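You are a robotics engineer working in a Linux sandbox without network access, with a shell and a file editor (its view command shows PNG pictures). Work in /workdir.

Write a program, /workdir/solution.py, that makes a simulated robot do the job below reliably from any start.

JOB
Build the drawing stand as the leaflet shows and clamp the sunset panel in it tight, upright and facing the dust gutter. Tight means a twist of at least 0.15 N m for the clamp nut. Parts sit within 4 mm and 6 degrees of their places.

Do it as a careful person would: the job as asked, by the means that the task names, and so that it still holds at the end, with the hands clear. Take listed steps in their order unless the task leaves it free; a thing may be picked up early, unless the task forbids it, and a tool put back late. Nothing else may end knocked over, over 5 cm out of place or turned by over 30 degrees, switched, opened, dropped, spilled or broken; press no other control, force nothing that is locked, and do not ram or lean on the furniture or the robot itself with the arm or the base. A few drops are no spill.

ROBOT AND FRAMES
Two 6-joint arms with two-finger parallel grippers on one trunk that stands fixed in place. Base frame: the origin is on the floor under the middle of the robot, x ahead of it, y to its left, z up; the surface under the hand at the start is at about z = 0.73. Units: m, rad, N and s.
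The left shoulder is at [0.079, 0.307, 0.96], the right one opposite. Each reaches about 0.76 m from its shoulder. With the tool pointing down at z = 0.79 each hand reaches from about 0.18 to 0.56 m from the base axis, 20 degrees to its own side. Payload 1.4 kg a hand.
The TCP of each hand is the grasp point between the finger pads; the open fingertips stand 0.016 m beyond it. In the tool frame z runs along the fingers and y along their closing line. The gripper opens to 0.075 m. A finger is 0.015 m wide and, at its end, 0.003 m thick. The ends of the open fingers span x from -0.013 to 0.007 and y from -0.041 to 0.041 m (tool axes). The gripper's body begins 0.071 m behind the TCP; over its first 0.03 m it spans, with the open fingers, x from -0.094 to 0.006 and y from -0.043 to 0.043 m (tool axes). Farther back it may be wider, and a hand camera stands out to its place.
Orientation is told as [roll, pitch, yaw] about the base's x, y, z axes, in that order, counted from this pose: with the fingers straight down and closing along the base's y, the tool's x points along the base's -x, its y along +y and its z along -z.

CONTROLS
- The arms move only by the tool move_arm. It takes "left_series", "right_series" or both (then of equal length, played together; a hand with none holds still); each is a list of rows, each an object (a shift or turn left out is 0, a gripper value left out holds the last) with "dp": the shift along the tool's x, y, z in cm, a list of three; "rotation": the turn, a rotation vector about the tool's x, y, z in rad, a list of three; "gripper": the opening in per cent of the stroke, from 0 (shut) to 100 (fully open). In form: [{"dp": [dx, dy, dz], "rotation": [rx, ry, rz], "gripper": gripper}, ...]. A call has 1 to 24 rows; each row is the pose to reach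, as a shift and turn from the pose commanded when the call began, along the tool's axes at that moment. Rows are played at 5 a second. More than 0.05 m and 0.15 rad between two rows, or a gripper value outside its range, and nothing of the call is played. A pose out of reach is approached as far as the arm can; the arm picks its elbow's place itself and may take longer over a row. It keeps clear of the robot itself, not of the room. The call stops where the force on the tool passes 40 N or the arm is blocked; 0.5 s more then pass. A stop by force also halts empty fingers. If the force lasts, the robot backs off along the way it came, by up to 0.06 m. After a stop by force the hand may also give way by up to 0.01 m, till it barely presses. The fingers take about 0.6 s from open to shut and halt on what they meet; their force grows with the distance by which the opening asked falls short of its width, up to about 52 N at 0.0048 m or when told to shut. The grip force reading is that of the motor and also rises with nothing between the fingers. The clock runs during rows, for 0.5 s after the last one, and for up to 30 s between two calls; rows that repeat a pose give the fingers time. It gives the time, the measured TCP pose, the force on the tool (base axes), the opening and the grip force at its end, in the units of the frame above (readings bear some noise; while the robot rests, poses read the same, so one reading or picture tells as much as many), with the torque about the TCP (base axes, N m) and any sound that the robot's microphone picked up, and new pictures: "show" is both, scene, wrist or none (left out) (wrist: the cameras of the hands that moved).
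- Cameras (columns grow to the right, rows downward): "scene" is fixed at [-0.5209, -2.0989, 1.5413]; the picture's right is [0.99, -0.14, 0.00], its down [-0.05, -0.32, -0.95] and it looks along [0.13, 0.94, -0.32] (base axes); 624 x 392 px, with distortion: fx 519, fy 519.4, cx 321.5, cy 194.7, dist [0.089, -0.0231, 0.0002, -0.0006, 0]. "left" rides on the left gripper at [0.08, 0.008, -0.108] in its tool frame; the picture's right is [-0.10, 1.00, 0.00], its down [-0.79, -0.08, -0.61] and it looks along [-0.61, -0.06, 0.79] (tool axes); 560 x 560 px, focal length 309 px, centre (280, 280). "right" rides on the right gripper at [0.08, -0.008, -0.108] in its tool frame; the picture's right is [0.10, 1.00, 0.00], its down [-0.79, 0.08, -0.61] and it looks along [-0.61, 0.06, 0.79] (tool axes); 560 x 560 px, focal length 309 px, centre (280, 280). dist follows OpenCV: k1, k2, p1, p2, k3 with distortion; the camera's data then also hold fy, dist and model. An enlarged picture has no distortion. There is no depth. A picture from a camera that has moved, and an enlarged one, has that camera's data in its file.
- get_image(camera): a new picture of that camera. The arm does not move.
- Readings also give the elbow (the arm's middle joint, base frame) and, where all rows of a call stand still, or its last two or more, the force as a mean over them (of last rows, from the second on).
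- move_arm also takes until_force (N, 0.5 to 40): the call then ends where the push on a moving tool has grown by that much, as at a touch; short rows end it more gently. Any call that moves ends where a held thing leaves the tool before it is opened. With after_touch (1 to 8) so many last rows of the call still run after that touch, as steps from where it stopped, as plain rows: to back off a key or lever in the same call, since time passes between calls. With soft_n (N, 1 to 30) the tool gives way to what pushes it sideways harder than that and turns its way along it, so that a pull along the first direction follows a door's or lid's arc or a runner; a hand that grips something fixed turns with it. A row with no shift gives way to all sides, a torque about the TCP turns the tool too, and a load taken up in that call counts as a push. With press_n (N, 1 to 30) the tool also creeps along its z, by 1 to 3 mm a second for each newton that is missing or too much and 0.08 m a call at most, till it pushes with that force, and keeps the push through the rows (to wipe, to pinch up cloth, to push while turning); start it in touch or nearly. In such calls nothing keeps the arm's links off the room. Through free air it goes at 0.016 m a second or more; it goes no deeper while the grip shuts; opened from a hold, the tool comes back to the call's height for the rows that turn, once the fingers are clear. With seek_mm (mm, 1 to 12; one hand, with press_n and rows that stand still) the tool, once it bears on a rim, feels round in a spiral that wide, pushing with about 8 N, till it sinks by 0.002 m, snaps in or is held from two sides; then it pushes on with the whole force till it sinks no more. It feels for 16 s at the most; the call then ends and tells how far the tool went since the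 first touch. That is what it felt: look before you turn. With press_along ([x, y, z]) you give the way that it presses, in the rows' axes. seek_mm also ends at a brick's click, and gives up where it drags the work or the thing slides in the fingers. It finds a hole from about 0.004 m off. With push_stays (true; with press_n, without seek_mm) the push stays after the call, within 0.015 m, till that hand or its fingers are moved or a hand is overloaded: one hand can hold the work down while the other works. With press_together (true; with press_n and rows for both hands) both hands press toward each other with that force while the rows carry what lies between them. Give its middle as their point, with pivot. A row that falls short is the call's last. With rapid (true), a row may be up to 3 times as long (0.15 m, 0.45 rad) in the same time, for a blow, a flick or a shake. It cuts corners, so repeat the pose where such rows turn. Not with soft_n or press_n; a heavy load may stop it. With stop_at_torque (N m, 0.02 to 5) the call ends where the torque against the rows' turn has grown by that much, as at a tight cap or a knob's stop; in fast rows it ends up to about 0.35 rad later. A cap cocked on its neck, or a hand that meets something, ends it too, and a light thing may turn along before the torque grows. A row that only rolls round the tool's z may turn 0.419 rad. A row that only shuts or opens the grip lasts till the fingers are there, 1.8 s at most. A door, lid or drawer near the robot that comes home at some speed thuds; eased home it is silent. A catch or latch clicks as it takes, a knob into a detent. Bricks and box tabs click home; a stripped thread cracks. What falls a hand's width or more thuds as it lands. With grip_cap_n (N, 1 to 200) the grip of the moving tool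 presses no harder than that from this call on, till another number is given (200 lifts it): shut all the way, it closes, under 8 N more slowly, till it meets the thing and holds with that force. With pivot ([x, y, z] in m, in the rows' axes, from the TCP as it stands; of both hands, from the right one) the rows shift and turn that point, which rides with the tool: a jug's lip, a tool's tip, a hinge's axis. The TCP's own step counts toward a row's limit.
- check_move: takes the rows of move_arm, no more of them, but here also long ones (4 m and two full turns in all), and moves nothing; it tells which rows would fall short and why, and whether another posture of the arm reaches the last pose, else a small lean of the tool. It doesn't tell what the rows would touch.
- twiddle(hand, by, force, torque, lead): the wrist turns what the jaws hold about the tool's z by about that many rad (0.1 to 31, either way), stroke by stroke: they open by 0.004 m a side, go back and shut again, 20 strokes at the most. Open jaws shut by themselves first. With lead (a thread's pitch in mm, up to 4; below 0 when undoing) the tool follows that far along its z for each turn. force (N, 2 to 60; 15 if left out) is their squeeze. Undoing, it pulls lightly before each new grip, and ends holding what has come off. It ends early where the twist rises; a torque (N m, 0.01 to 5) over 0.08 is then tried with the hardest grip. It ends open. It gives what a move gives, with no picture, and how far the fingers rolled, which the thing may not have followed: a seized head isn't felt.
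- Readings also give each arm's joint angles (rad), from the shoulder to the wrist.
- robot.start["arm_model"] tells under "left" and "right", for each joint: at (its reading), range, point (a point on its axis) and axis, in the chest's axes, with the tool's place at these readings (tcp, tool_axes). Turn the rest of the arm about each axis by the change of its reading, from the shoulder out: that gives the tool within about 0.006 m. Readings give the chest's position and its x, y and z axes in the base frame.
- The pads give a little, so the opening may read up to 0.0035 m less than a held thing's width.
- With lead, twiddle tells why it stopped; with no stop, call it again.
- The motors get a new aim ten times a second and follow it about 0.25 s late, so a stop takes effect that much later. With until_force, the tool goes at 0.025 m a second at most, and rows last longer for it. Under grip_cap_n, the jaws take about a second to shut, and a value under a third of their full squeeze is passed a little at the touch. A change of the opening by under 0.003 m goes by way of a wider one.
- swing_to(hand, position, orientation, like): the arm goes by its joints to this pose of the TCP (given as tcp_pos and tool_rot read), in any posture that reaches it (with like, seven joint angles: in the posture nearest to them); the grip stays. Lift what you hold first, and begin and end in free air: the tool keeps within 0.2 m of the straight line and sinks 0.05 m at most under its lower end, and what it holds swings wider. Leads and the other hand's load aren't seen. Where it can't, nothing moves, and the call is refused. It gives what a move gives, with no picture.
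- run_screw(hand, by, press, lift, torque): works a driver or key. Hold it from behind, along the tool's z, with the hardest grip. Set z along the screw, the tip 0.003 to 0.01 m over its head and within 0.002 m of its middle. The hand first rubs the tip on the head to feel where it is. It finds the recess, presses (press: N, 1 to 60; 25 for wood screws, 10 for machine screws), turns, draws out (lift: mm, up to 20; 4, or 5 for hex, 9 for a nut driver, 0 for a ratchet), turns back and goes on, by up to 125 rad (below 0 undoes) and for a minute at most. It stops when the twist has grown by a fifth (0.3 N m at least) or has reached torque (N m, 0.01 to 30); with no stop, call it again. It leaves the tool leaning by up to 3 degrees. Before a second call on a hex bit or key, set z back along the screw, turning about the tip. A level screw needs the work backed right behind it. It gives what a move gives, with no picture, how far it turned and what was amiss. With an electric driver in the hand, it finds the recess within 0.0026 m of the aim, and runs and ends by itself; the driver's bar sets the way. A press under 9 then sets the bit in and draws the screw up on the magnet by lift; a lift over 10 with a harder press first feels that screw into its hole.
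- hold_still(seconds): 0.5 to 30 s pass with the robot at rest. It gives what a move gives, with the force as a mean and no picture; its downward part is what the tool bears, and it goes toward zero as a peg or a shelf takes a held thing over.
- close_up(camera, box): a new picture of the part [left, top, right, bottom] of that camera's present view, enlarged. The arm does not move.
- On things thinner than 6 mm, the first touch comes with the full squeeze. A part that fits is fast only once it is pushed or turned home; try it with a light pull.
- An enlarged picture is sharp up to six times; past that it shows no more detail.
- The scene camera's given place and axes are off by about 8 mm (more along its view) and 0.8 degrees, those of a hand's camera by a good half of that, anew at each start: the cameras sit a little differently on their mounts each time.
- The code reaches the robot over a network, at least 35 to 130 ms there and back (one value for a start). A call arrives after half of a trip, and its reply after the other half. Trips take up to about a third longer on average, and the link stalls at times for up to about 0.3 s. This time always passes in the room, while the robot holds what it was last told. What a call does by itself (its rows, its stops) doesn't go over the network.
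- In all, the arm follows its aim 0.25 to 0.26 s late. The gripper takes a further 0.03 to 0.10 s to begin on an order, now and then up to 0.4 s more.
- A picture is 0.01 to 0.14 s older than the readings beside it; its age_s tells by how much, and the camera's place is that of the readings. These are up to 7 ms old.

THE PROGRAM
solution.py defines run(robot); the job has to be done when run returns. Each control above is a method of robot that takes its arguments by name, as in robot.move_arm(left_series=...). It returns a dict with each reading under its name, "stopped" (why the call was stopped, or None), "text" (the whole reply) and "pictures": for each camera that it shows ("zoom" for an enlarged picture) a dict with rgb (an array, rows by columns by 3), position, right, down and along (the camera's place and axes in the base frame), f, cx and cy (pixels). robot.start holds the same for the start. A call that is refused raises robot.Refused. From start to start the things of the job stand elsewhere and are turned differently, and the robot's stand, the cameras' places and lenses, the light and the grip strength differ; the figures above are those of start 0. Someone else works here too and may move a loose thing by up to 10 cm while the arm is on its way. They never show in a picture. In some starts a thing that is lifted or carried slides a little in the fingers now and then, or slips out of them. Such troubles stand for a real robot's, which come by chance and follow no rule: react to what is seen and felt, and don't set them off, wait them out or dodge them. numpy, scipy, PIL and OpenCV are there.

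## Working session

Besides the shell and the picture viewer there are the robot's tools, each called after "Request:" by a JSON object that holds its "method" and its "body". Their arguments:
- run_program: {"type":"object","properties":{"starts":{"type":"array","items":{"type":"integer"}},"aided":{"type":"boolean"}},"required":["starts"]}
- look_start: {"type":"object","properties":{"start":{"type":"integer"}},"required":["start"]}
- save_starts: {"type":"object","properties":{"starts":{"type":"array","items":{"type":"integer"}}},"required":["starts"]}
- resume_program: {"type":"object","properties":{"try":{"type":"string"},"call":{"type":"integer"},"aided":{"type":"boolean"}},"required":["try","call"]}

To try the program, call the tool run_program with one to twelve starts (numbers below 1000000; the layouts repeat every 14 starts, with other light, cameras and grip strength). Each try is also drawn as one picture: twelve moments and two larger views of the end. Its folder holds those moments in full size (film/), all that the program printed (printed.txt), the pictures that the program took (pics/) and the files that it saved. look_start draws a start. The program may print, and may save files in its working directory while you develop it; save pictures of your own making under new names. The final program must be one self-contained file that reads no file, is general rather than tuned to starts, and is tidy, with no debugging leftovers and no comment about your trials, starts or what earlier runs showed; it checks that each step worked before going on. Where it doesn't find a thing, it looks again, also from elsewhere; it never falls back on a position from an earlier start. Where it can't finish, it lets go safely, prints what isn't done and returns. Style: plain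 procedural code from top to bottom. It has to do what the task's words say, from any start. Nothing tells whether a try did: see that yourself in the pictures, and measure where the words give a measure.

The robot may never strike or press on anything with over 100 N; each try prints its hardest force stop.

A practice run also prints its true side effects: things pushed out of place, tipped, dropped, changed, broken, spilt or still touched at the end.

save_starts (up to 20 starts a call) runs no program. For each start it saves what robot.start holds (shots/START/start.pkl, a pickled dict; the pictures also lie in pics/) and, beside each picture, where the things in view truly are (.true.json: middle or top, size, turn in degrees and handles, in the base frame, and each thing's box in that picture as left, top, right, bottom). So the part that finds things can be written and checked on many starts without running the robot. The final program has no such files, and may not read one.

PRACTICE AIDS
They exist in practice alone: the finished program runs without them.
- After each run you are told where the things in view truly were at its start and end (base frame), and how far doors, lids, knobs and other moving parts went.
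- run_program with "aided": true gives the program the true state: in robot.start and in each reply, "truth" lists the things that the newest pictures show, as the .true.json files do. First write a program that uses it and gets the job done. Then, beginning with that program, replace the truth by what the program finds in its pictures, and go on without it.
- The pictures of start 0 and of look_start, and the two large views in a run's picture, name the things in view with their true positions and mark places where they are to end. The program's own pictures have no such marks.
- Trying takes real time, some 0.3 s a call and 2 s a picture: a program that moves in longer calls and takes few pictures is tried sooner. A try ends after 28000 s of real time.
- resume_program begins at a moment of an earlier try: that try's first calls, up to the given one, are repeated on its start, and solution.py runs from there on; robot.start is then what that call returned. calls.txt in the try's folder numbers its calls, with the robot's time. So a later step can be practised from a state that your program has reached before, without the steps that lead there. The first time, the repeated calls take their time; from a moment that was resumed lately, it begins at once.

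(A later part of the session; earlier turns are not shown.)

```bash
cd /workdir; cat dev/ov.py; OMP_NUM_THREADS=1 python dev/ov.py 051_start1 71 73 77 79 -c 2 -s 700; ls runs/051_start1/pics | sed -n 1,60p | tr '\n' ' '
```

```text
# ov.py RUN n1 n2 ... [-c cols] [-s size] [-raw]: overlays of pictures
from common import *
from PIL import Image
exec(open('/workdir/dev/harness.py').read().split('def overlay')[1].split('def dump')[0].join(['def overlay','']))
def load(run,n,after=True):
    d=glob.glob('/workdir/runs/%s*'%run)[0]
    b,a,h,p=pickle.load(open(d+'/ov/%03d.pkl'%n,'rb'));w=SimpleNamespace(**pickle.loads(a if after else b))
    for t in w.things.values():
        t.shape=SHAPES[t.name];vars(t).setdefault('fell',t.trust<-.4)
        if not hasattr(t,'moves'): t.moves=[SimpleNamespace(hand=w.hands[n=='right'],grip=g,seat=None) for n,g in getattr(t,'grips_tried',[])]
    w.robot=SimpleNamespace(start={'pictures':{k:dict(f=309,cx=280,cy=280,rgb=np.zeros((560,560,3))) for k in('left','right')}})
    fs=[f for f in glob.glob(d+'/pics/*.json') if np.allclose(json.load(open(f)).get('position',0),p['position'],atol=2e-4) and abs(json.load(open(f))['f']-p['f'])<.2]
    p['rgb']=np.array(Image.open([f for f in sorted(fs) if np.array(Image.open(f.replace('.json','.png')).convert('RGB'))[::40,::40].sum()==p.get('sum')][0].replace('.json','.png')).convert('RGB'))
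    return w,new_view(w,w.hands[h=='right'],p)
if __name__=='__main__':
    a=sys.argv[2:];o={'-c':2,'-s':800}
    raw='-raw' in a
    if raw:a.remove('-raw')
    for k in o:
        if k in a: i=a.index(k);o[k]=int(a[i+1]);del a[i:i+2]
    ims=[]
    for n in a:
        w,v=load(sys.argv[1],int(n));im=cv2.resize(v.picture['rgb'],None,fx=2,fy=2,interpolation=cv2.INTER_CUBIC) if raw else overlay(w,v)
        cv2.putText(im,n,(10,40),0,1.3,(255,0,0),3);ims.append(im)
    mont(ims,o['-c'],'/workdir/tmp/a.png',o['-s'])
000_left.json 000_left.png 000_right.json 000_right.png 000_scene.json 000_scene.png 003_left.json 003_left.png 006_left.json 006_left.png 008_left.json 008_left.png 011_left.json 011_left.png 013_left.json 013_left.png 015_left.json 015_left.png 019_right.json 019_right.png 022_right.json 022_right.png 024_right.json 024_right.png 027_right.json 027_right.png 029_right.json 029_right.png 031_right.json 031_right.png 035_left.json 035_left.png 038_left.json 038_left.png 043_left.json 043_left.png 046_left.json 046_left.png 055_left.json 055_left.png 057_left.json 057_left.png 060_left.json 060_left.png 063_left.json 063_left.png 065_left.json 065_left.png 067_left.json 067_left.png 071_right.json 071_right.png 073_right.json 073_right.png 076_right.json 076_right.png 078_right.json 078_right.png 080_right.json 080_right.png 
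```

View /workdir/tmp/a.png

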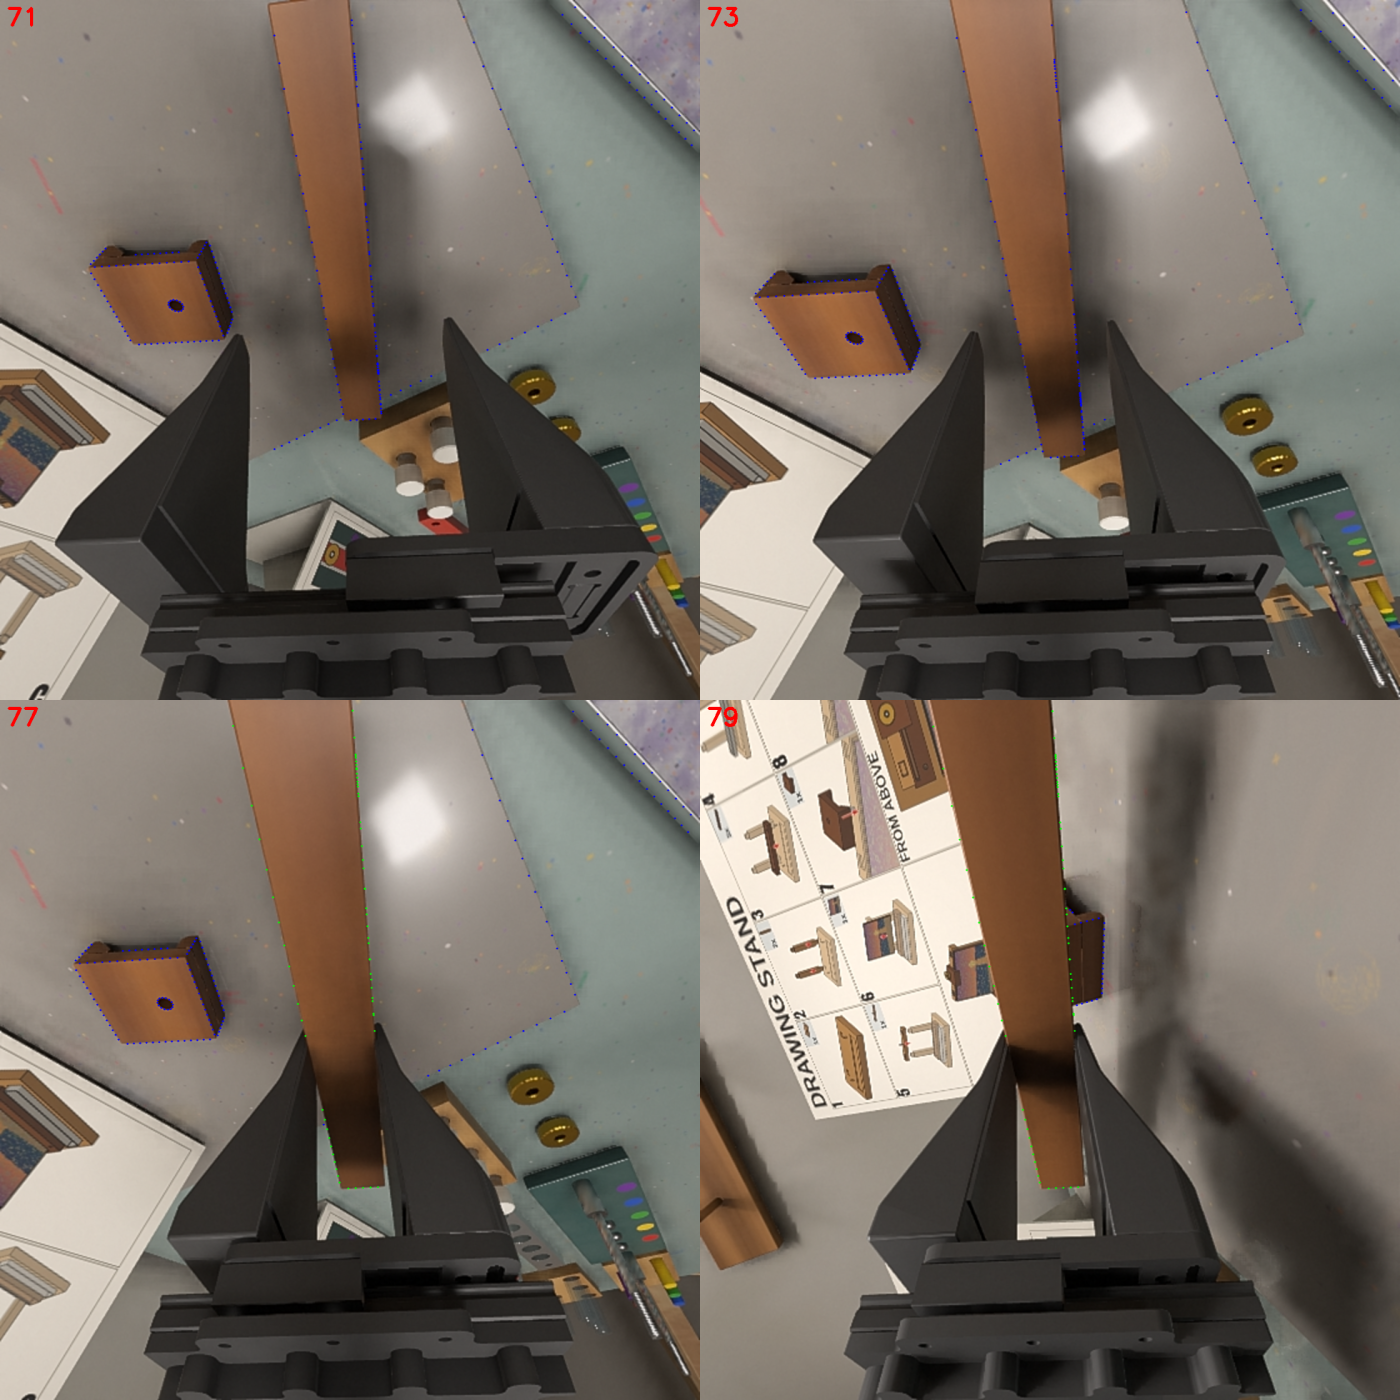

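```bash
cd /workdir; awk '$1>=40 && $1<=60' runs/051_start1/dev.txt | grep LOOK | cut -c1-200; OMP_NUM_THREADS=1 python dev/ov.py 051_start1 44 46 50 54 -c 2 -s 700 -raw; cat dev/t_sur.py; cat dev/t_tum.py; sed -n 1,148p src/p2_models.py
```

```text
44 LOOK l f309 panel 88,71/2/200 base 96,93/0/226 board 98,95/1/167 !ledge 29,24/3/196 post2 80,43/1/141 post1 73,46/0/115 block 86,76/0/46 rail 96,87/0/125 clamp 83,74/1/96 gutter 85,54/6/74 nut 76,6
46 LOOK l f309 base 87,93/0/258 panel 93,62/9/91 rail 93,88/1/182 post1 81,57/1/133 post2 80,61/1/137 block 96,89/2/29 board 89,70/4/64 gutter 85,82/1/98 !ledge 35,34/17/90 clamp 100,96/10/61
48 LOOK l f309 panel 69,66/1/209 rail 94,84/1/182 post2 78,76/1/137 post1 89,73/1/136 block 91,87/7/78 board 94,89/2/73 nut 62,51/0/67
50 LOOK l f309 panel 79,62/1/213 block 89,77/10/48 post1 82,52/2/90 clamp 94,87/2/101 nut 58,53/2/65 base 100,90/1/25
52 LOOK l f309 clamp 95,91/0/73
54 LOOK l f309 !ledge 43,33/1/198 gutter 95,89/1/133 !clamp 92,88/25/96 board 67,85/2/89
57 LOOK r f309 base 88,90/1/298 board 87,65/3/159 !panel 53,52/1/84 !ledge 31,10/1/196 gutter 82,64/2/163 post1 78,54/1/132 post2 81,55/1/142 block 96,85/2/27 clamp 81,69/3/74 rail 91,92/0/78
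59 LOOK r f309 base 81,86/0/227 gutter 73,58/1/142 panel 55,50/7/111 !ledge 30,9/3/98 clamp 86,78/4/96 board 79,78/3/78 block 90,77/4/43 post1 84,65/1/82 rail 98,95/2/78 post2 90,73/1/66
# t_sur.py RUN first last : replay a survey
from ov import *
import os
run=sys.argv[1];d=glob.glob('/workdir/runs/%s*'%run)[0]
ns=[n for n in sorted(int(os.path.basename(f)[:-4]) for f in glob.glob(d+'/ov/*')) if int(sys.argv[2])<=n<=int(sys.argv[3])]
w=load(run,ns[0],False)[0];w.random=np.random.default_rng(int(sys.argv[4]) if len(sys.argv)>4 else 0)
import common
def la(w,spread):
    for n in ns:
        w2,v=load(run,n,False);v.hand=w.hands[v.hand.name=='right'];recall(w,v.postures)
        for h,h2 in zip(w.hands,w2.hands): h.width=h2.width
        if not v.hand.sees_fingers: v.hand.sees_fingers=follow_fingers(w,v)
        v.fits=follow_things(w,v);yield v
    common.look_around=lambda *a:sys.exit('second round')
common.look_around=la
def fd(w,t,v,least):
    t0=time.time();r=find(w,t,v,least);print('FIND',t.name,'least %.2f'%least,r and '%.2f'%r,is_known(t) and (place_of(t)[:3,3]*1e3,place_of(t)[:3,0],place_of(t)[:3,2]),'%.0fs'%(time.time()-t0));return r
common.find=fd
def ev(w,t,views):
    r=evidence(w,t,views)
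    if r>.3 and os.environ.get('V'): print('  ',round(r,2),place_of(t)[:3,3]*1e3,place_of(t)[:3,0],place_of(t)[:3,2])
    return r
common.evidence=ev
survey(w)
from common import *
rng=np.random.default_rng(int(sys.argv[1]))
for name in sys.argv[2:]:
  for ang in (PI/2,PI):
    w=built(world(int(sys.argv[1])),name);t=w.things[name]
    for k,ly in enumerate(tipped(t,ang)[:4 if ang<2 else 1]):
        P=resting_places(w,t,ly);P=P[(P[:,0,3]<.48)&(abs(P[:,1,3])<.4)];t.pose=rng.choice(P);t0=time.time()
        if not has_tumbled(t): continue
        p0=t.pose
        try:
            m=plan_aside(w,t);t.pose=m.goal
            print(name,'%.1f'%ang,k,p0[:2,3],m.hand.name,'cost %.1f'%(m.cost-20),'lean %.2f'%lean_of(t,t.pose),(GRIPS[t.kind].tools[m.grip]@shift(z=.016))[:3,3]*1e3,'toolz',m.tool[2,1:3],(m.goal@GRIPS[t.kind].tools[m.grip])[2,1:3],'%.0fs'%(time.time()-t0),flush=True)
        except Failed as e: print(name,ang,k,p0[:2,3],e,'%.0fs'%(time.time()-t0),flush=True)
# ---------------------------------------------------------------- shapes of the things (mm)
# An edge sample is a point, its edge's direction, for the outline of a round thing the signed radius, and a weight:
# the edges on which a thing stands blur into its shadow and count for little.

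def line(a, b, count):
    a, b = np.array(a, float), np.array(b, float)
    t = np.arange(1, count + 1)[:, None] / (count + 1)
    return np.c_[a + t * (b - a), np.tile((b - a) / norm(b - a), (count, 1)), 0 * t, 0 * t + (0.15 if a[2] == b[2] == 0 else 1)]


def rectangle(x0, x1, y0, y1, z, nx, ny):
    return np.vstack([line((x0, y, z), (x1, y, z), nx) for y in (y0, y1)]
                     + [line((x, y0, z), (x, y1, z), ny) for x in (x0, x1)])


def cuboid(box, nx, ny, nz):
    return np.vstack([rectangle(*box[:4], z, nx, ny) for z in box[4:]]
                     + [line((x, y, box[4]), (x, y, box[5]), nz) for x in box[:2] for y in box[2:4]])


def circle(x, y, z, radius, count):
    a = np.arange(count) * 2 * PI / count
    return np.c_[x + radius * np.cos(a), y + radius * np.sin(a), z + 0 * a, -np.sin(a), np.cos(a), 0 * a, 0 * a, 1 + 0 * a]


def rod(x, y, z0, z1, radius, count):
    return np.vstack([line((x, y, z0), (x, y, z1), count) + [0, 0, 0, 0, 0, 0, r, 0] for r in (-radius, radius)])


def carve(box, pockets):
    """Boxes that fill a box but for its pockets (x0, x1, y0, y1, floor)."""
    xs = sorted({*box[0:2], *(v for p in pockets for v in p[0:2])})
    ys = sorted({*box[2:4], *(v for p in pockets for v in p[2:4])})
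    boxes = []
    for y0, y1 in zip(ys, ys[1:]):
        for x0, x1 in zip(xs, xs[1:]):
            top = min([box[5]] + [p[4] for p in pockets if p[0] <= x0 < p[1] and p[2] <= y0 < p[3]])
            if boxes and boxes[-1][1:] == [x0, y0, y1, box[4], top]:
                boxes[-1][1] = x1
            elif top > box[4]:
                boxes.append([x0, x1, y0, y1, box[4], top])
    return boxes


def shape(edges, boxes):
    boxes = np.array(boxes, float).reshape(-1, 3, 2) * MM
    return SimpleNamespace(edges=np.vstack(edges) * [MM, MM, MM, 1, 1, 1, MM, 1], boxes=boxes,
                           bounds=np.c_[boxes[:, :, 0].min(0), boxes[:, :, 1].max(0)])


def base_shape():
    body, recess = [-120, 120, -65, 65, 0, 30], [-101.2, 101.2, -53.2, -16.8, 25.5]
    mortises = [[x - 9.5, x + 9.5, 34.5, 45.5, 8] for x in (-70, 70)]
    edges = [cuboid(body, 30, 18, 5), rectangle(*recess[:4], 30, 24, 6), rectangle(*recess, 12, 3)]
    edges += [rectangle(*m[:4], 30, 7, 5) for m in mortises] + [rod(x, 5, 30, 40, 3, 4) for x in (-80, 80)]
    return shape(edges, carve(body, mortises + [recess]) + [[x - 2, x + 2, 3, 7, 30, 44] for x in (-80, 80)])


def post_shape():
    body = [-12.85, 12.85, -8.9, 8.9, -75, 75]
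    edges = [cuboid(body, 7, 5, 24)]
    for s in (-1, 1):
        edges += [line((x, y, 75 * s), (x, y, 93.5 * s), 5) for x in (-9, 9) for y in (-5, 5)]
        edges.append(rectangle(-7.5, 7.5, -3.5, 3.5, 95 * s, 5, 2))
    return shape(edges, [body, [-9, 9, -5, 5, -93.5, 93.5], [-7.5, 7.5, -3.5, 3.5, -95, 95]])


def ledge_shape():
    body, groove = [-100, 100, -18, 18, 0, 24], [-92.2, 92.2, 6.45, 13.55, 8.5]
    edges = [cuboid(body, 28, 8, 5), rectangle(*groove[:4], 24, 26, 2)]
    return shape(edges + [circle(x, -7, z, 3.6, 12) for x in (-80, 80) for z in (0, 24)], carve(body, [groove]))


def gutter_shape():
    body = [-99.5, 99.5, -16.5, 16.5, 0, 19.5]
    return shape([cuboid(body, 36, 8, 4), rectangle(-97.7, 97.7, -14.3, 14.3, 2, 14, 8)], carve(body, [[-98.5, 98.5, -15.5, 15.5, 2]]))


def rail_shape():
    body, mortises = [-95, 95, -11, 11, 0, 22], [[x - 9.5, x + 9.5, -5.5, 5.5, 0] for x in (-70, 70)]
    edges = [cuboid(body, 30, 6, 6), rod(0, 0, 22, 45, 3, 8)] + [rectangle(*m[:4], z, 6, 4) for m in mortises for z in (0, 22)]
    return shape(edges, carve(body, mortises) + [[-2, 2, -2, 2, 22, 47]])


def panel_shape():
    body, picture_sides = [-90, 90, -3, 3, 0, 163], [line((x, -3, 1), (x, -3, 162), 30) for x in (-88.3, 88.3)]
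    return shape([cuboid(body, 30, 0, 30)] + picture_sides, [body])


def clamp_shape():
    plate = [-25, 25, -26.5, 26.5, 12, 22]
    edges = [rectangle(*plate[:4], 22, 14, 14), rectangle(*plate[:4], 0, 14, 0), circle(0, 7.6, 22, 3.7, 14)]
    edges += [line((x, y, 0), (x, y, 22), 6) for x in plate[:2] for y in plate[2:4]]
    edges += [line((x, -10, 12), (x, 18, 12), 8) for x in plate[:2]]
    return shape(edges, [plate, [-25, 25, -26.5, -23.5, 0, 12], [-25, 25, 21.5, 26.5, 0, 12]])


def nut_shape():
    edges = [circle(0, 0, 14, 13.2, 24), circle(0, 0, 14, 4.2, 12), circle(0, 0, 4, 13.5, 24), circle(0, 0, 0, 9.2, 16),
             rod(0, 0, 4, 14, 13.7, 4)]
    corners = 12.8 * np.exp(1j * np.radians([15, 30, 45, 60, 75]))
    return shape(edges, [[-c.real, c.real, -c.imag, c.imag, 4, 14] for c in corners] + [[-8, 8, -4, 4, 0, 4], [-4, 4, -8, 8, 0, 4]])


def block_shape():
    body = [-70, 70, -35, 35, 0, 28]
    return shape([cuboid(body, 24, 12, 6)], carve(body, [[-70, 70, -3.5, 3.5, 8]]))


def board_shape():
    """Only the near half of the drawing board is used; its frame lies in the middle of its front edge."""
    edges = [line((-370, 0, z), (370, 0, z), 80) for z in (0, 9)] + [line((x, 0, 9), (x, 260, 9), 30) for x in (-370, 370)]
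    return shape(edges, [[-370, 370, 0, 490, 0, 9]])


FINGER_Z = np.array([16, 11, 5, -3, -11, -22, -35, -47, -60])
FINGER_BACK = np.interp(-FINGER_Z, [-16, -5, 37, 52], [-5, -15.5, -54, -94])
FINGER_THICK = np.interp(-FINGER_Z, [-16, -7, 0, 11, 47], [3, 4.4, 5.5, 7.5, 22])


def finger_edges(width):
    """The outline of both fingers as their camera sees it, in the tool's frame."""
    half, edges = width / 2 / MM, []
    for s in (-1, 1):
        edges += [line((5.3, s * (half + 4.4), 6.8), (5.5, s * (half + 7.45), -11.2), 8),
                  line((5.5, s * (half + 7.45), -11.2), (5.9, s * (half + 22.2), -47.2), 16),
                  line((6.7, s * (half + 0.5), 13.55), (6.7, s * (half + 2.5), 13.55), 4),
                  line((-15.45, s * half, 4.8), (-53.85, s * (half + 2.6), -37.2), 20)]
    return np.vstack(edges) * [MM, MM, MM, 1, 1, 1, MM, 1]


def gripper_boxes(width):
    half, boxes = width / 2 / MM, [[-94, 6, -60, 60, -88, -60]]
    for k, s in itertools.product(range(1, len(FINGER_Z)), (-1, 1)):
        boxes.append([FINGER_BACK[k], 7, *sorted((s * half, s * (half + FINGER_THICK[k]))), FINGER_Z[k], FINGER_Z[k - 1]])
    return np.array(boxes).reshape(-1, 3, 2) * MM


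SHAPES = {"base": base_shape(), "post 1": post_shape(), "post 2": post_shape(), "ledge": ledge_shape(),
          "gutter": gutter_shape(), "rail": rail_shape(), "panel": panel_shape(), "clamp": clamp_shape(),
          "nut": nut_shape(), "block": block_shape(), "board": board_shape()}
# The turns that leave a thing as it was, and how the things rest that do not lie on their underside.
SYMMETRIES = {kind: turn(Z, np.arange(count) * 2 * PI / count) for kind, count in
              dict(base=1, ledge=1, gutter=2, rail=2, panel=1, clamp=1, nut=24, block=2, board=1).items()}
SYMMETRIES["post"] = np.array([np.eye(4), turn(X, PI), turn(Y, PI), turn(Z, PI)])
RESTING = {"post": shift(z=0.009) @ turn(X, PI / 2), "panel": shift(z=0.008)}
```

View /workdir/tmp/a.png

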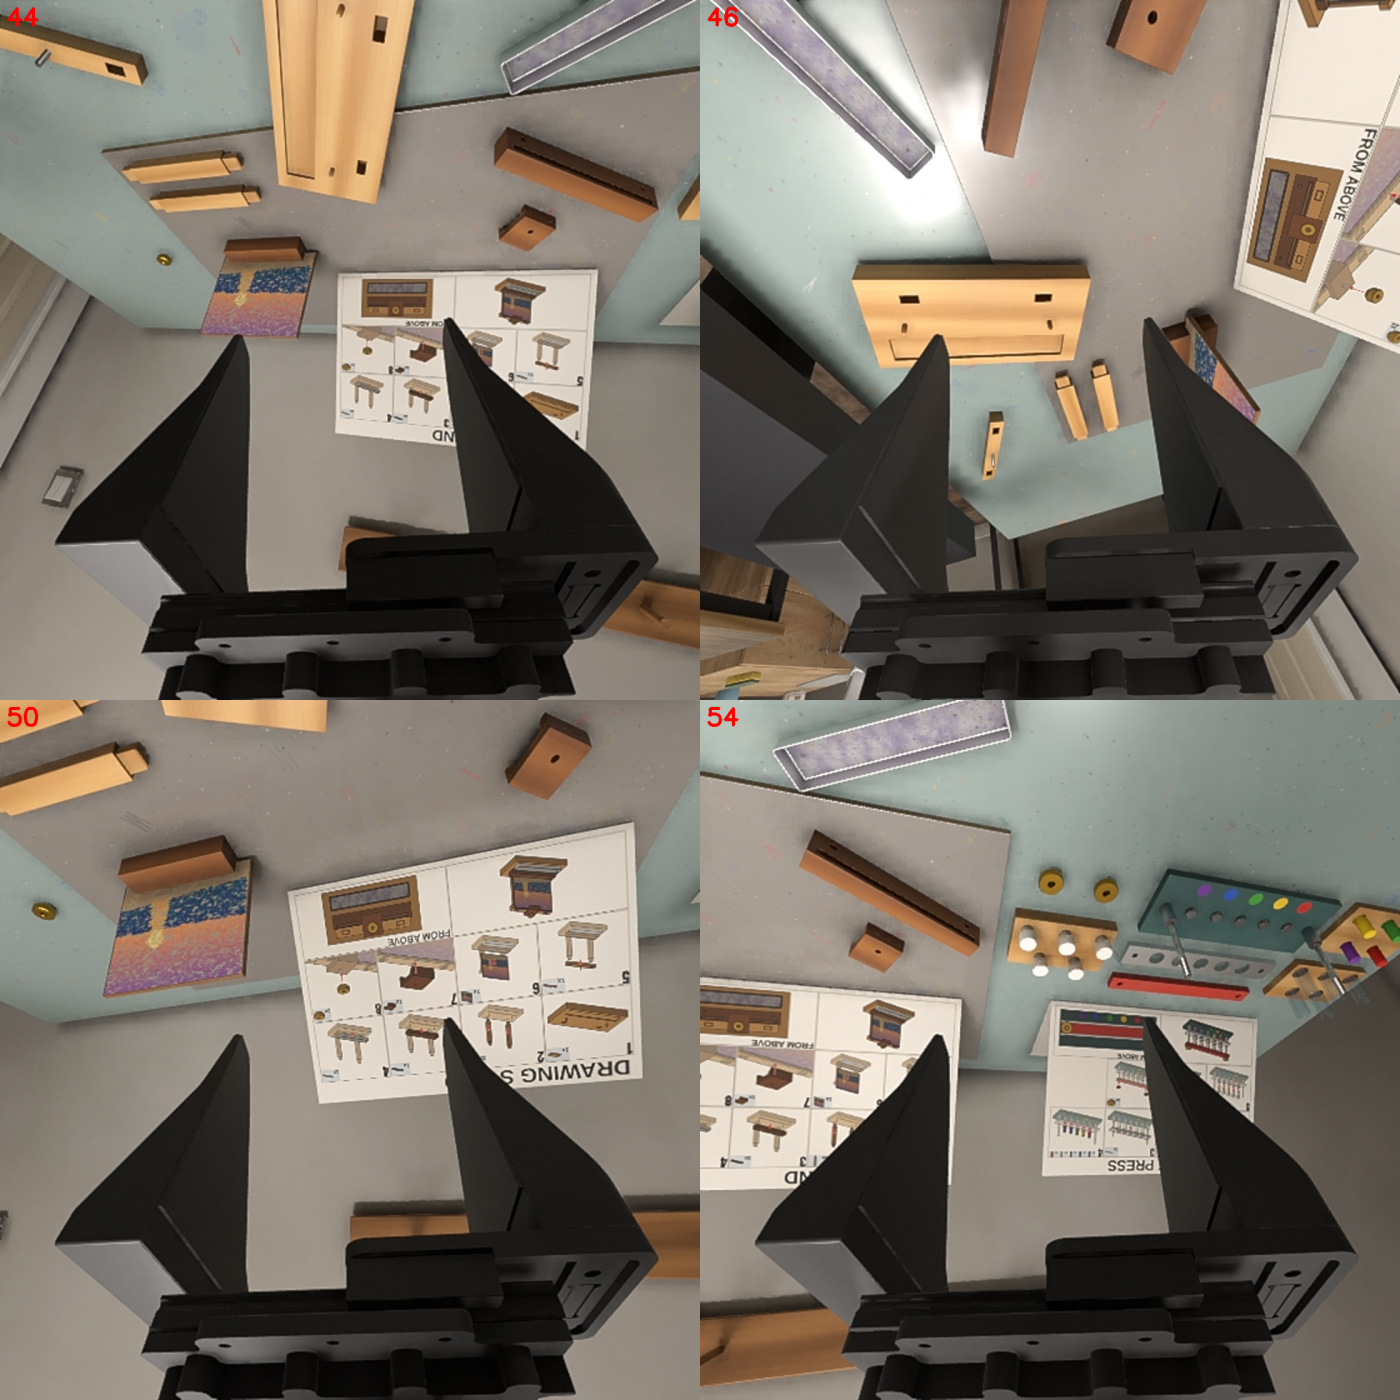

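```bash
cd /workdir; sed -n 60,204p src/p4_edges.py; grep -E "FIND|PRINT|TAKE ledge" runs/049_start50/dev.txt | cut -c1-200
```

```text
    to_camera = inv(camera_pose(hand))
    blockers = [(to_camera @ place_of(t), t.shape.boxes) for t in known(w) if t is not item]
    blockers += [(to_camera @ tool_pose(h), gripper_boxes(h.width)) for h in w.hands]
    return blockers + [(to_camera, PLATFORM)]


def in_sight(view, points, blockers):
    uv = project(view, points)
    seen = (points[:, 2] > 0.03) & (uv > 4).all(1) & (uv < view.size - 5).all(1)
    for T, boxes in blockers:
        seen[seen] = ~hidden_by(points[seen], T, boxes, 0.0007)
    return seen


def visible_edges(view, form, T, blockers):
    """Points and weighted directions (the thing's frame) of the edge samples in sight with the thing at T."""
    points, along, radius = form.edges[:, :3], form.edges[:, 3:6], form.edges[:, 6:7]
    rays = points - inv(T)[:3, 3]
    across = np.cross(rays / norm(rays, axis=1)[:, None], along)
    points = points + radius * across / (norm(across, axis=1)[:, None] + 1e-9)
    seen = in_sight(view, apply(T, points), blockers) & (norm(across, axis=1) > 0.25)
    seen[seen] = ~hidden_by(apply(T, points[seen]), T, form.boxes, -0.0001)
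    return points[seen], (along * form.edges[:, 7:])[seen]


def edge_normals(view, T, points, along):
    uv = project(view, apply(T, points))
    step = project(view, apply(T, points + 1e-4 * along)) - uv
    return uv, step[..., ::-1] * [-1, 1] / (norm(step, axis=-1)[..., None] + 1e-12)


def find_edges(view, uv, normals, radius):
    """How far along each normal the likeliest edge lies, and how clear it is (0 to 1)."""
    steps, tangents = np.arange(-radius - 1, radius + 1.1, 0.5), normals[:, ::-1] * [1, -1]
    across, along, gain = 0, 0, view.gain[pixel_of(view, uv)][:, None] / 3
    for side in (-1.2, 0, 1.2):
        at = ((uv + side * tangents)[:, None] + steps[:, None] * normals[:, None]).astype(np.float32)
        gx, gy = (cv2.remap(g, at, None, cv2.INTER_CUBIC) * gain for g in view.gradients)
        across = across + gx * normals[:, None, :1] + gy * normals[:, None, 1:]
        along = along + gx * tangents[:, None, :1] + gy * tangents[:, None, 1:]
    across, along = norm(across, axis=2), norm(along, axis=2)[:, 1:-1]
    before, peak, after, steps = across[:, :-2], across[:, 1:-1], across[:, 2:], steps[1:-1]
    merit = (peak >= before) * (peak > after) * (peak > 2.5) * (peak > 2 * along) * np.sqrt(peak)
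    merit = merit * np.exp(-0.5 * (steps / (0.6 * radius)) ** 2)
    best = np.arange(len(uv)), merit.argmax(1)
    before, peak, after = before[best], peak[best], after[best]
    fine = np.clip(0.25 * (before - after) / (before - 2 * peak + after - 1e-9), -0.5, 0.5)
    return steps[best[1]] + fine, (merit[best] > 0) * peak / (peak + 6)


def edge_jacobian(view, T, points, normals):
    seen = apply(T, points)
    depth = seen[:, 2:]
    pull = view.f / depth * np.c_[normals, -(normals * seen[:, :2]).sum(1)[:, None] / depth] @ T[:3, :3]
    return np.c_[pull, np.cross(points, pull)]


def edge_weights(J, along):
    """The information in each sample: the picture and the shape both err, and neighbouring samples err alike."""
    noise = EDGE_NOISE ** 2 + (SHAPE_NOISE * norm(J[:, :3], axis=1)) ** 2
    return norm(along, axis=1) * min(0.5, INDEPENDENT_EDGES / len(J)) / noise


def refine_pose(view, form, expected, spread, change, blockers):
    """Pull a shape onto the nearest edges, starting at `expected` changed by a twist."""
    prior = inv(spread)
    for k, radius in enumerate((4, 3, 2, 2)):
        T = expected @ twist(change)
        if k % 2 == 0:
            points, along = visible_edges(view, form, T, blockers)
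        if len(points) < 15:
            return None
        uv, normals = edge_normals(view, T, points, along)
        offset, clarity = find_edges(view, uv, normals, radius)
        found = uv + offset[:, None] * normals
        for _ in range(3):
            miss = ((found - project(view, apply(T, points))) * normals).sum(1)
            J = edge_jacobian(view, T, points, normals)
            off = miss / np.hypot(1, 2 * SHAPE_NOISE * norm(J[:, :3], axis=1))
            weight = clarity / (1 + (off / (0.3 * radius)) ** 2) ** 2 * edge_weights(J, along)
            information = J.T @ (J * weight[:, None])
            T = T @ twist(np.linalg.solve(information + prior, J.T @ (weight * miss) - prior @ change))
            change = untwist(inv(expected) @ T)
    match = (np.sqrt(clarity) * np.exp(-0.5 * (off / 0.7) ** 2)).mean()
    surprise, met = change @ prior @ change, (abs(off) < 0.9) & (clarity > 0)
    crossing = (abs(along) < 0.7) * norm(along, axis=1)[:, None]
    return SimpleNamespace(change=change, information=information, count=len(points), surprise=surprise, share=met.mean(),
                           support=((met @ crossing + 2) / (crossing.sum(0) + 3)).min(), merit=match - 0.004 * surprise)


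def likely_changes(w, view, points, along, expected, spread):
    """A few twists, within the spread, that bring edge samples near to edges: a swarm that narrows step by step."""
    pick = w.random.permutation(len(points))[:90]
    points, along = points[pick], along[pick]
    root = np.linalg.cholesky(spread)
    effect = edge_jacobian(view, expected, points, edge_normals(view, expected, points, along)[1]) @ root
    _, pixels, axes = np.linalg.svd(effect / math.sqrt(len(points)), full_matrices=False)
    root, blur = root @ axes.T, pixels[0] / 2
    swarm = w.random.normal(size=(int(np.clip(120 * pixels[1], 200, 2500)), 6)) * 1.3
    while blur > 0.5:
        uv, normals = edge_normals(view, expected @ twist(swarm @ root.T), points, along)
        distance = view.distance[(sector_of(normals), *pixel_of(view, uv))] / 4
        merit = (1 / (1 + (distance / max(blur, 1.2)) ** 2)).mean(1) - 0.003 * (swarm ** 2).sum(1)
        ranked, leaders = swarm[np.argsort(-merit)], []
        while len(ranked) and len(leaders) < 16:
            leaders.append(ranked[0])
            ranked = ranked[norm((ranked - ranked[0]) * pixels, axis=1) > max(0.7 * blur, 1.5)]
        blur *= 0.62
        if blur <= 0.5:
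            return list(np.array(leaders[:3]) @ root.T)
        parents = np.array(leaders)[(len(leaders) * w.random.random(min(len(swarm), 900)) ** 2).astype(int)]
        swarm = np.r_[leaders, parents + w.random.normal(size=parents.shape) * np.minimum(0.6, blur / pixels)]
    return []


def fit_shape(w, view, form, item, blockers):
    """The best fit of the shape of a thing or tool, or None. As its size is a little unsure, so is its distance."""
    expected, G = as_seen(w, view.hand, item)
    points, along = visible_edges(view, form, expected, blockers)
    if len(points) < 15:
        return None
    farther = np.r_[points.mean(0) - inv(expected)[:3, 3], 0, 0, 0] * SIZE_NOISE / norm(np.ptp(form.edges[:, :3], axis=0))
    spread = G @ w.cov @ G.T + np.outer(farther, farther)
    starts = [np.zeros(6)] + likely_changes(w, view, points, along, expected, spread)
    fits = [refine_pose(view, form, expected, spread, change, blockers) for change in starts]
    best = max((fit for fit in fits if fit), key=lambda fit: fit.merit, default=None)
    if best:
        best.G, best.spread = G, spread
    return best


def fit_thing(w, view, thing):
    return fit_shape(w, view, thing.shape, thing, sight_blockers(w, view.hand, thing))


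def follow_fingers(w, view):
    """Learn from the fingers' outline how the camera sits on the hand. Tells whether it was clear."""
    form = SimpleNamespace(edges=finger_edges(view.hand.width), boxes=np.zeros((0, 3, 2)))
    fit = fit_shape(w, view, form, view.hand, [])
    if fit is None or fit.share < 0.6:
        return False
    learn(w, fit)
    return True


26 FIND base least 0.30 3.10 (array([507.6, 110.4, 740.3]), 6)
26 FIND board least 0.30 2.78 (array([446.6, 127. , 730.2]), -90)
26 FIND ledge least 0.30 1.92 (array([347.6, 390.5, 730.5]), -89)
26 FIND post 1 least 0.30 2.88 (array([ 532. , -123.7,  747. ]), 0)
26 FIND post 2 least 0.30 2.37 (array([ 475.4, -123.5,  748.2]), 180)
26 FIND rail least 0.30 3.34 (array([ 573. , -330.4,  729.5]), -19)
26 FIND block least 0.30 1.16 (array([665.9, -74.1, 738.9]), -90)
26 FIND panel least 0.30 1.95 (array([664.2, -73. , 747.9]), -90)
26 FIND clamp least 0.30 2.29 (array([664.3, 328. , 737.5]), -117)
26 FIND gutter least 0.30 1.86 (array([556.1, 388.6, 736.1]), -90)
26 FIND nut least 0.30 1.52 (array([ 701.2, -191.7,  738.6]), 177)
148 TAKE ledge left [ -31.     0.    21.9    0.  -174.5    0. ] skew 0.00 cost 4.2 True
160 PRINT Trouble: the ledge slipped out of the fingers
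188 FIND ledge least 0.30 1.76 (array([368.9, 227.8, 754.5]), 114)
188 TAKE ledge right [  -44.9     0.      0.1 -2902.5     0.   1202.2] skew 0.00 cost 24.7 [355.  225.  762.4]
191 FIND ledge least 0.35 None (array([368.9, 227.8, 754.5]), 114)
231 FIND ledge least 0.30 1.79 (array([378.8, 241.5, 755. ]), -58)
231 TAKE ledge right [  44.9    0.     0.1    0.  2356.2    0. ] skew 0.15 cost 25.8 [250.  270.  762.4]
234 FIND ledge least 0.32 None (array([378.8, 241.5, 755. ]), -58)
274 FIND ledge least 0.30 1.03 (array([263.6, 288.9, 729.9]), 153)
274 TAKE ledge left [  -1.6    0.    21.8 -410.1    0.  3114.7] skew 0.00 cost 6.1 [250. 180. 730.]
290 TAKE ledge right [  31.    -0.    21.9  273.8   -0.  3129.6] skew 0.00 cost 4.1 True
531 PRINT Trouble: the panel does not go into its seat
546 FIND base least 0.63 None (array([ 322.2, -103.3,  731.5]), -91)
546 FIND block least 0.30 1.78 (array([648.3, -71.2, 739. ]), -81)
546 FIND base least 0.63 None (array([ 322.1, -103.3,  731.6]), -91)
553 PRINT Trouble: a pose is out of the left arm's reach
568 FIND base least 0.50 None (array([ 321.7, -103.9,  732.6]), -91)
568 FIND base least 0.50 None (array([ 321.7, -103.9,  732.6]), -91)
575 PRINT Trouble: a pose is out of the left arm's reach
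590 FIND base least 0.62 None (array([ 321.9, -103.5,  732.3]), -91)
590 FIND base least 0.62 None (array([ 321.9, -103.5,  732.3]), -91)
590 PRINT Trouble: a pose is out of the left arm's reach
604 FIND base least 0.59 None (array([ 322.1, -103.5,  732.3]), -91)
604 FIND base least 0.59 None (array([ 322.1, -103.5,  732.3]), -91)
604 PRINT Trouble: a pose is out of the left arm's reach
618 FIND base least 0.68 None (array([ 322.2, -103.5,  732.3]), -91)
618 FIND base least 0.68 None (array([ 322.2, -103.5,  732.3]), -91)
618 PRINT Trouble: a pose is out of the left arm's reach
632 FIND base least 0.53 None (array([ 322.2, -103.5,  732.3]), -91)
632 FIND base least 0.53 None (array([ 322.2, -103.5,  732.3]), -91)
632 PRINT Trouble: a pose is out of the left arm's reach
646 FIND base least 0.59 None (array([ 322.2, -103.5,  732.3]), -91)
646 FIND base least 0.59 None (array([ 322.2, -103.5,  732.3]), -91)
646 PRINT Trouble: a pose is out of the left arm's reach
660 FIND base least 0.73 None (array([ 322.2, -103.5,  732.3]), -91)
660 FIND nut least 0.87 None (array([ 702.3, -190.5,  737.8]), 174)
660 FIND base least 0.73 None (array([ 322.2, -103.5,  732.3]), -91)
660 FIND nut least 0.87 None (array([ 702.3, -190.5,  737.8]), 174)
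660 PRINT Trouble: a pose is out of the left arm's reach
674 FIND base least 0.76 None (array([ 322.1, -103.5,  732.3]), -91)
674 FIND nut least 0.54 None (array([ 702.3, -190.5,  737.8]), 174)
674 FIND base least 0.76 None (array([ 322.1, -103.5,  732.3]), -91)
674 FIND nut least 0.54 None (array([ 702.3, -190.5,  737.8]), 174)
674 PRINT Trouble: a pose is out of the left arm's reach
688 FIND base least 0.67 None (array([ 322.1, -103.5,  732.3]), -91)
688 FIND base least 0.67 None (array([ 322.1, -103.5,  732.3]), -91)
688 PRINT Trouble: a pose is out of the left arm's reach
702 FIND base least 0.64 None (array([ 322. , -103.5,  732.2]), -91)
702 FIND base least 0.64 None (array([ 322. , -103.5,  732.2]), -91)
702 PRINT Trouble: a pose is out of the left arm's reach
716 FIND base least 0.73 None (array([ 322.1, -103.5,  732.3]), -91)
716 FIND base least 0.73 None (array([ 322.1, -103.5,  732.3]), -91)
716 PRINT Trouble: a pose is out of the left arm's reach
730 FIND base least 0.48 0.55 (array([ 322.8, -103.3,  730.6]), -91)
730 FIND base least 0.65 None (array([ 322.8, -103.3,  730.6]), -91)
730 PRINT Trouble: a pose is out of the left arm's reach
744 FIND base least 0.77 None (array([ 322. , -103.3,  732. ]), -91)
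744 FIND nut least 0.89 None (array([ 702. , -190.3,  737.8]), 174)
744 FIND base least 0.77 None (array([ 322. , -103.3,  732. ]), -91)
744 FIND nut least 0.89 None (array([ 702. , -190.3,  737.8]), 174)
744 PRINT Trouble: a pose is out of the left arm's reach
758 FIND base least 0.66 None (array([ 321.9, -103.2,  732.1]), -91)
758 FIND base least 0.66 None (array([ 321.9, -103.2,  732.1]), -91)
764 PRINT Trouble: the left arm did not get there (it fell short)
767 PRINT Not done: the panel is not in its place; the clamp is not in its place; the nut is not in its place; the nut is not tight.
```

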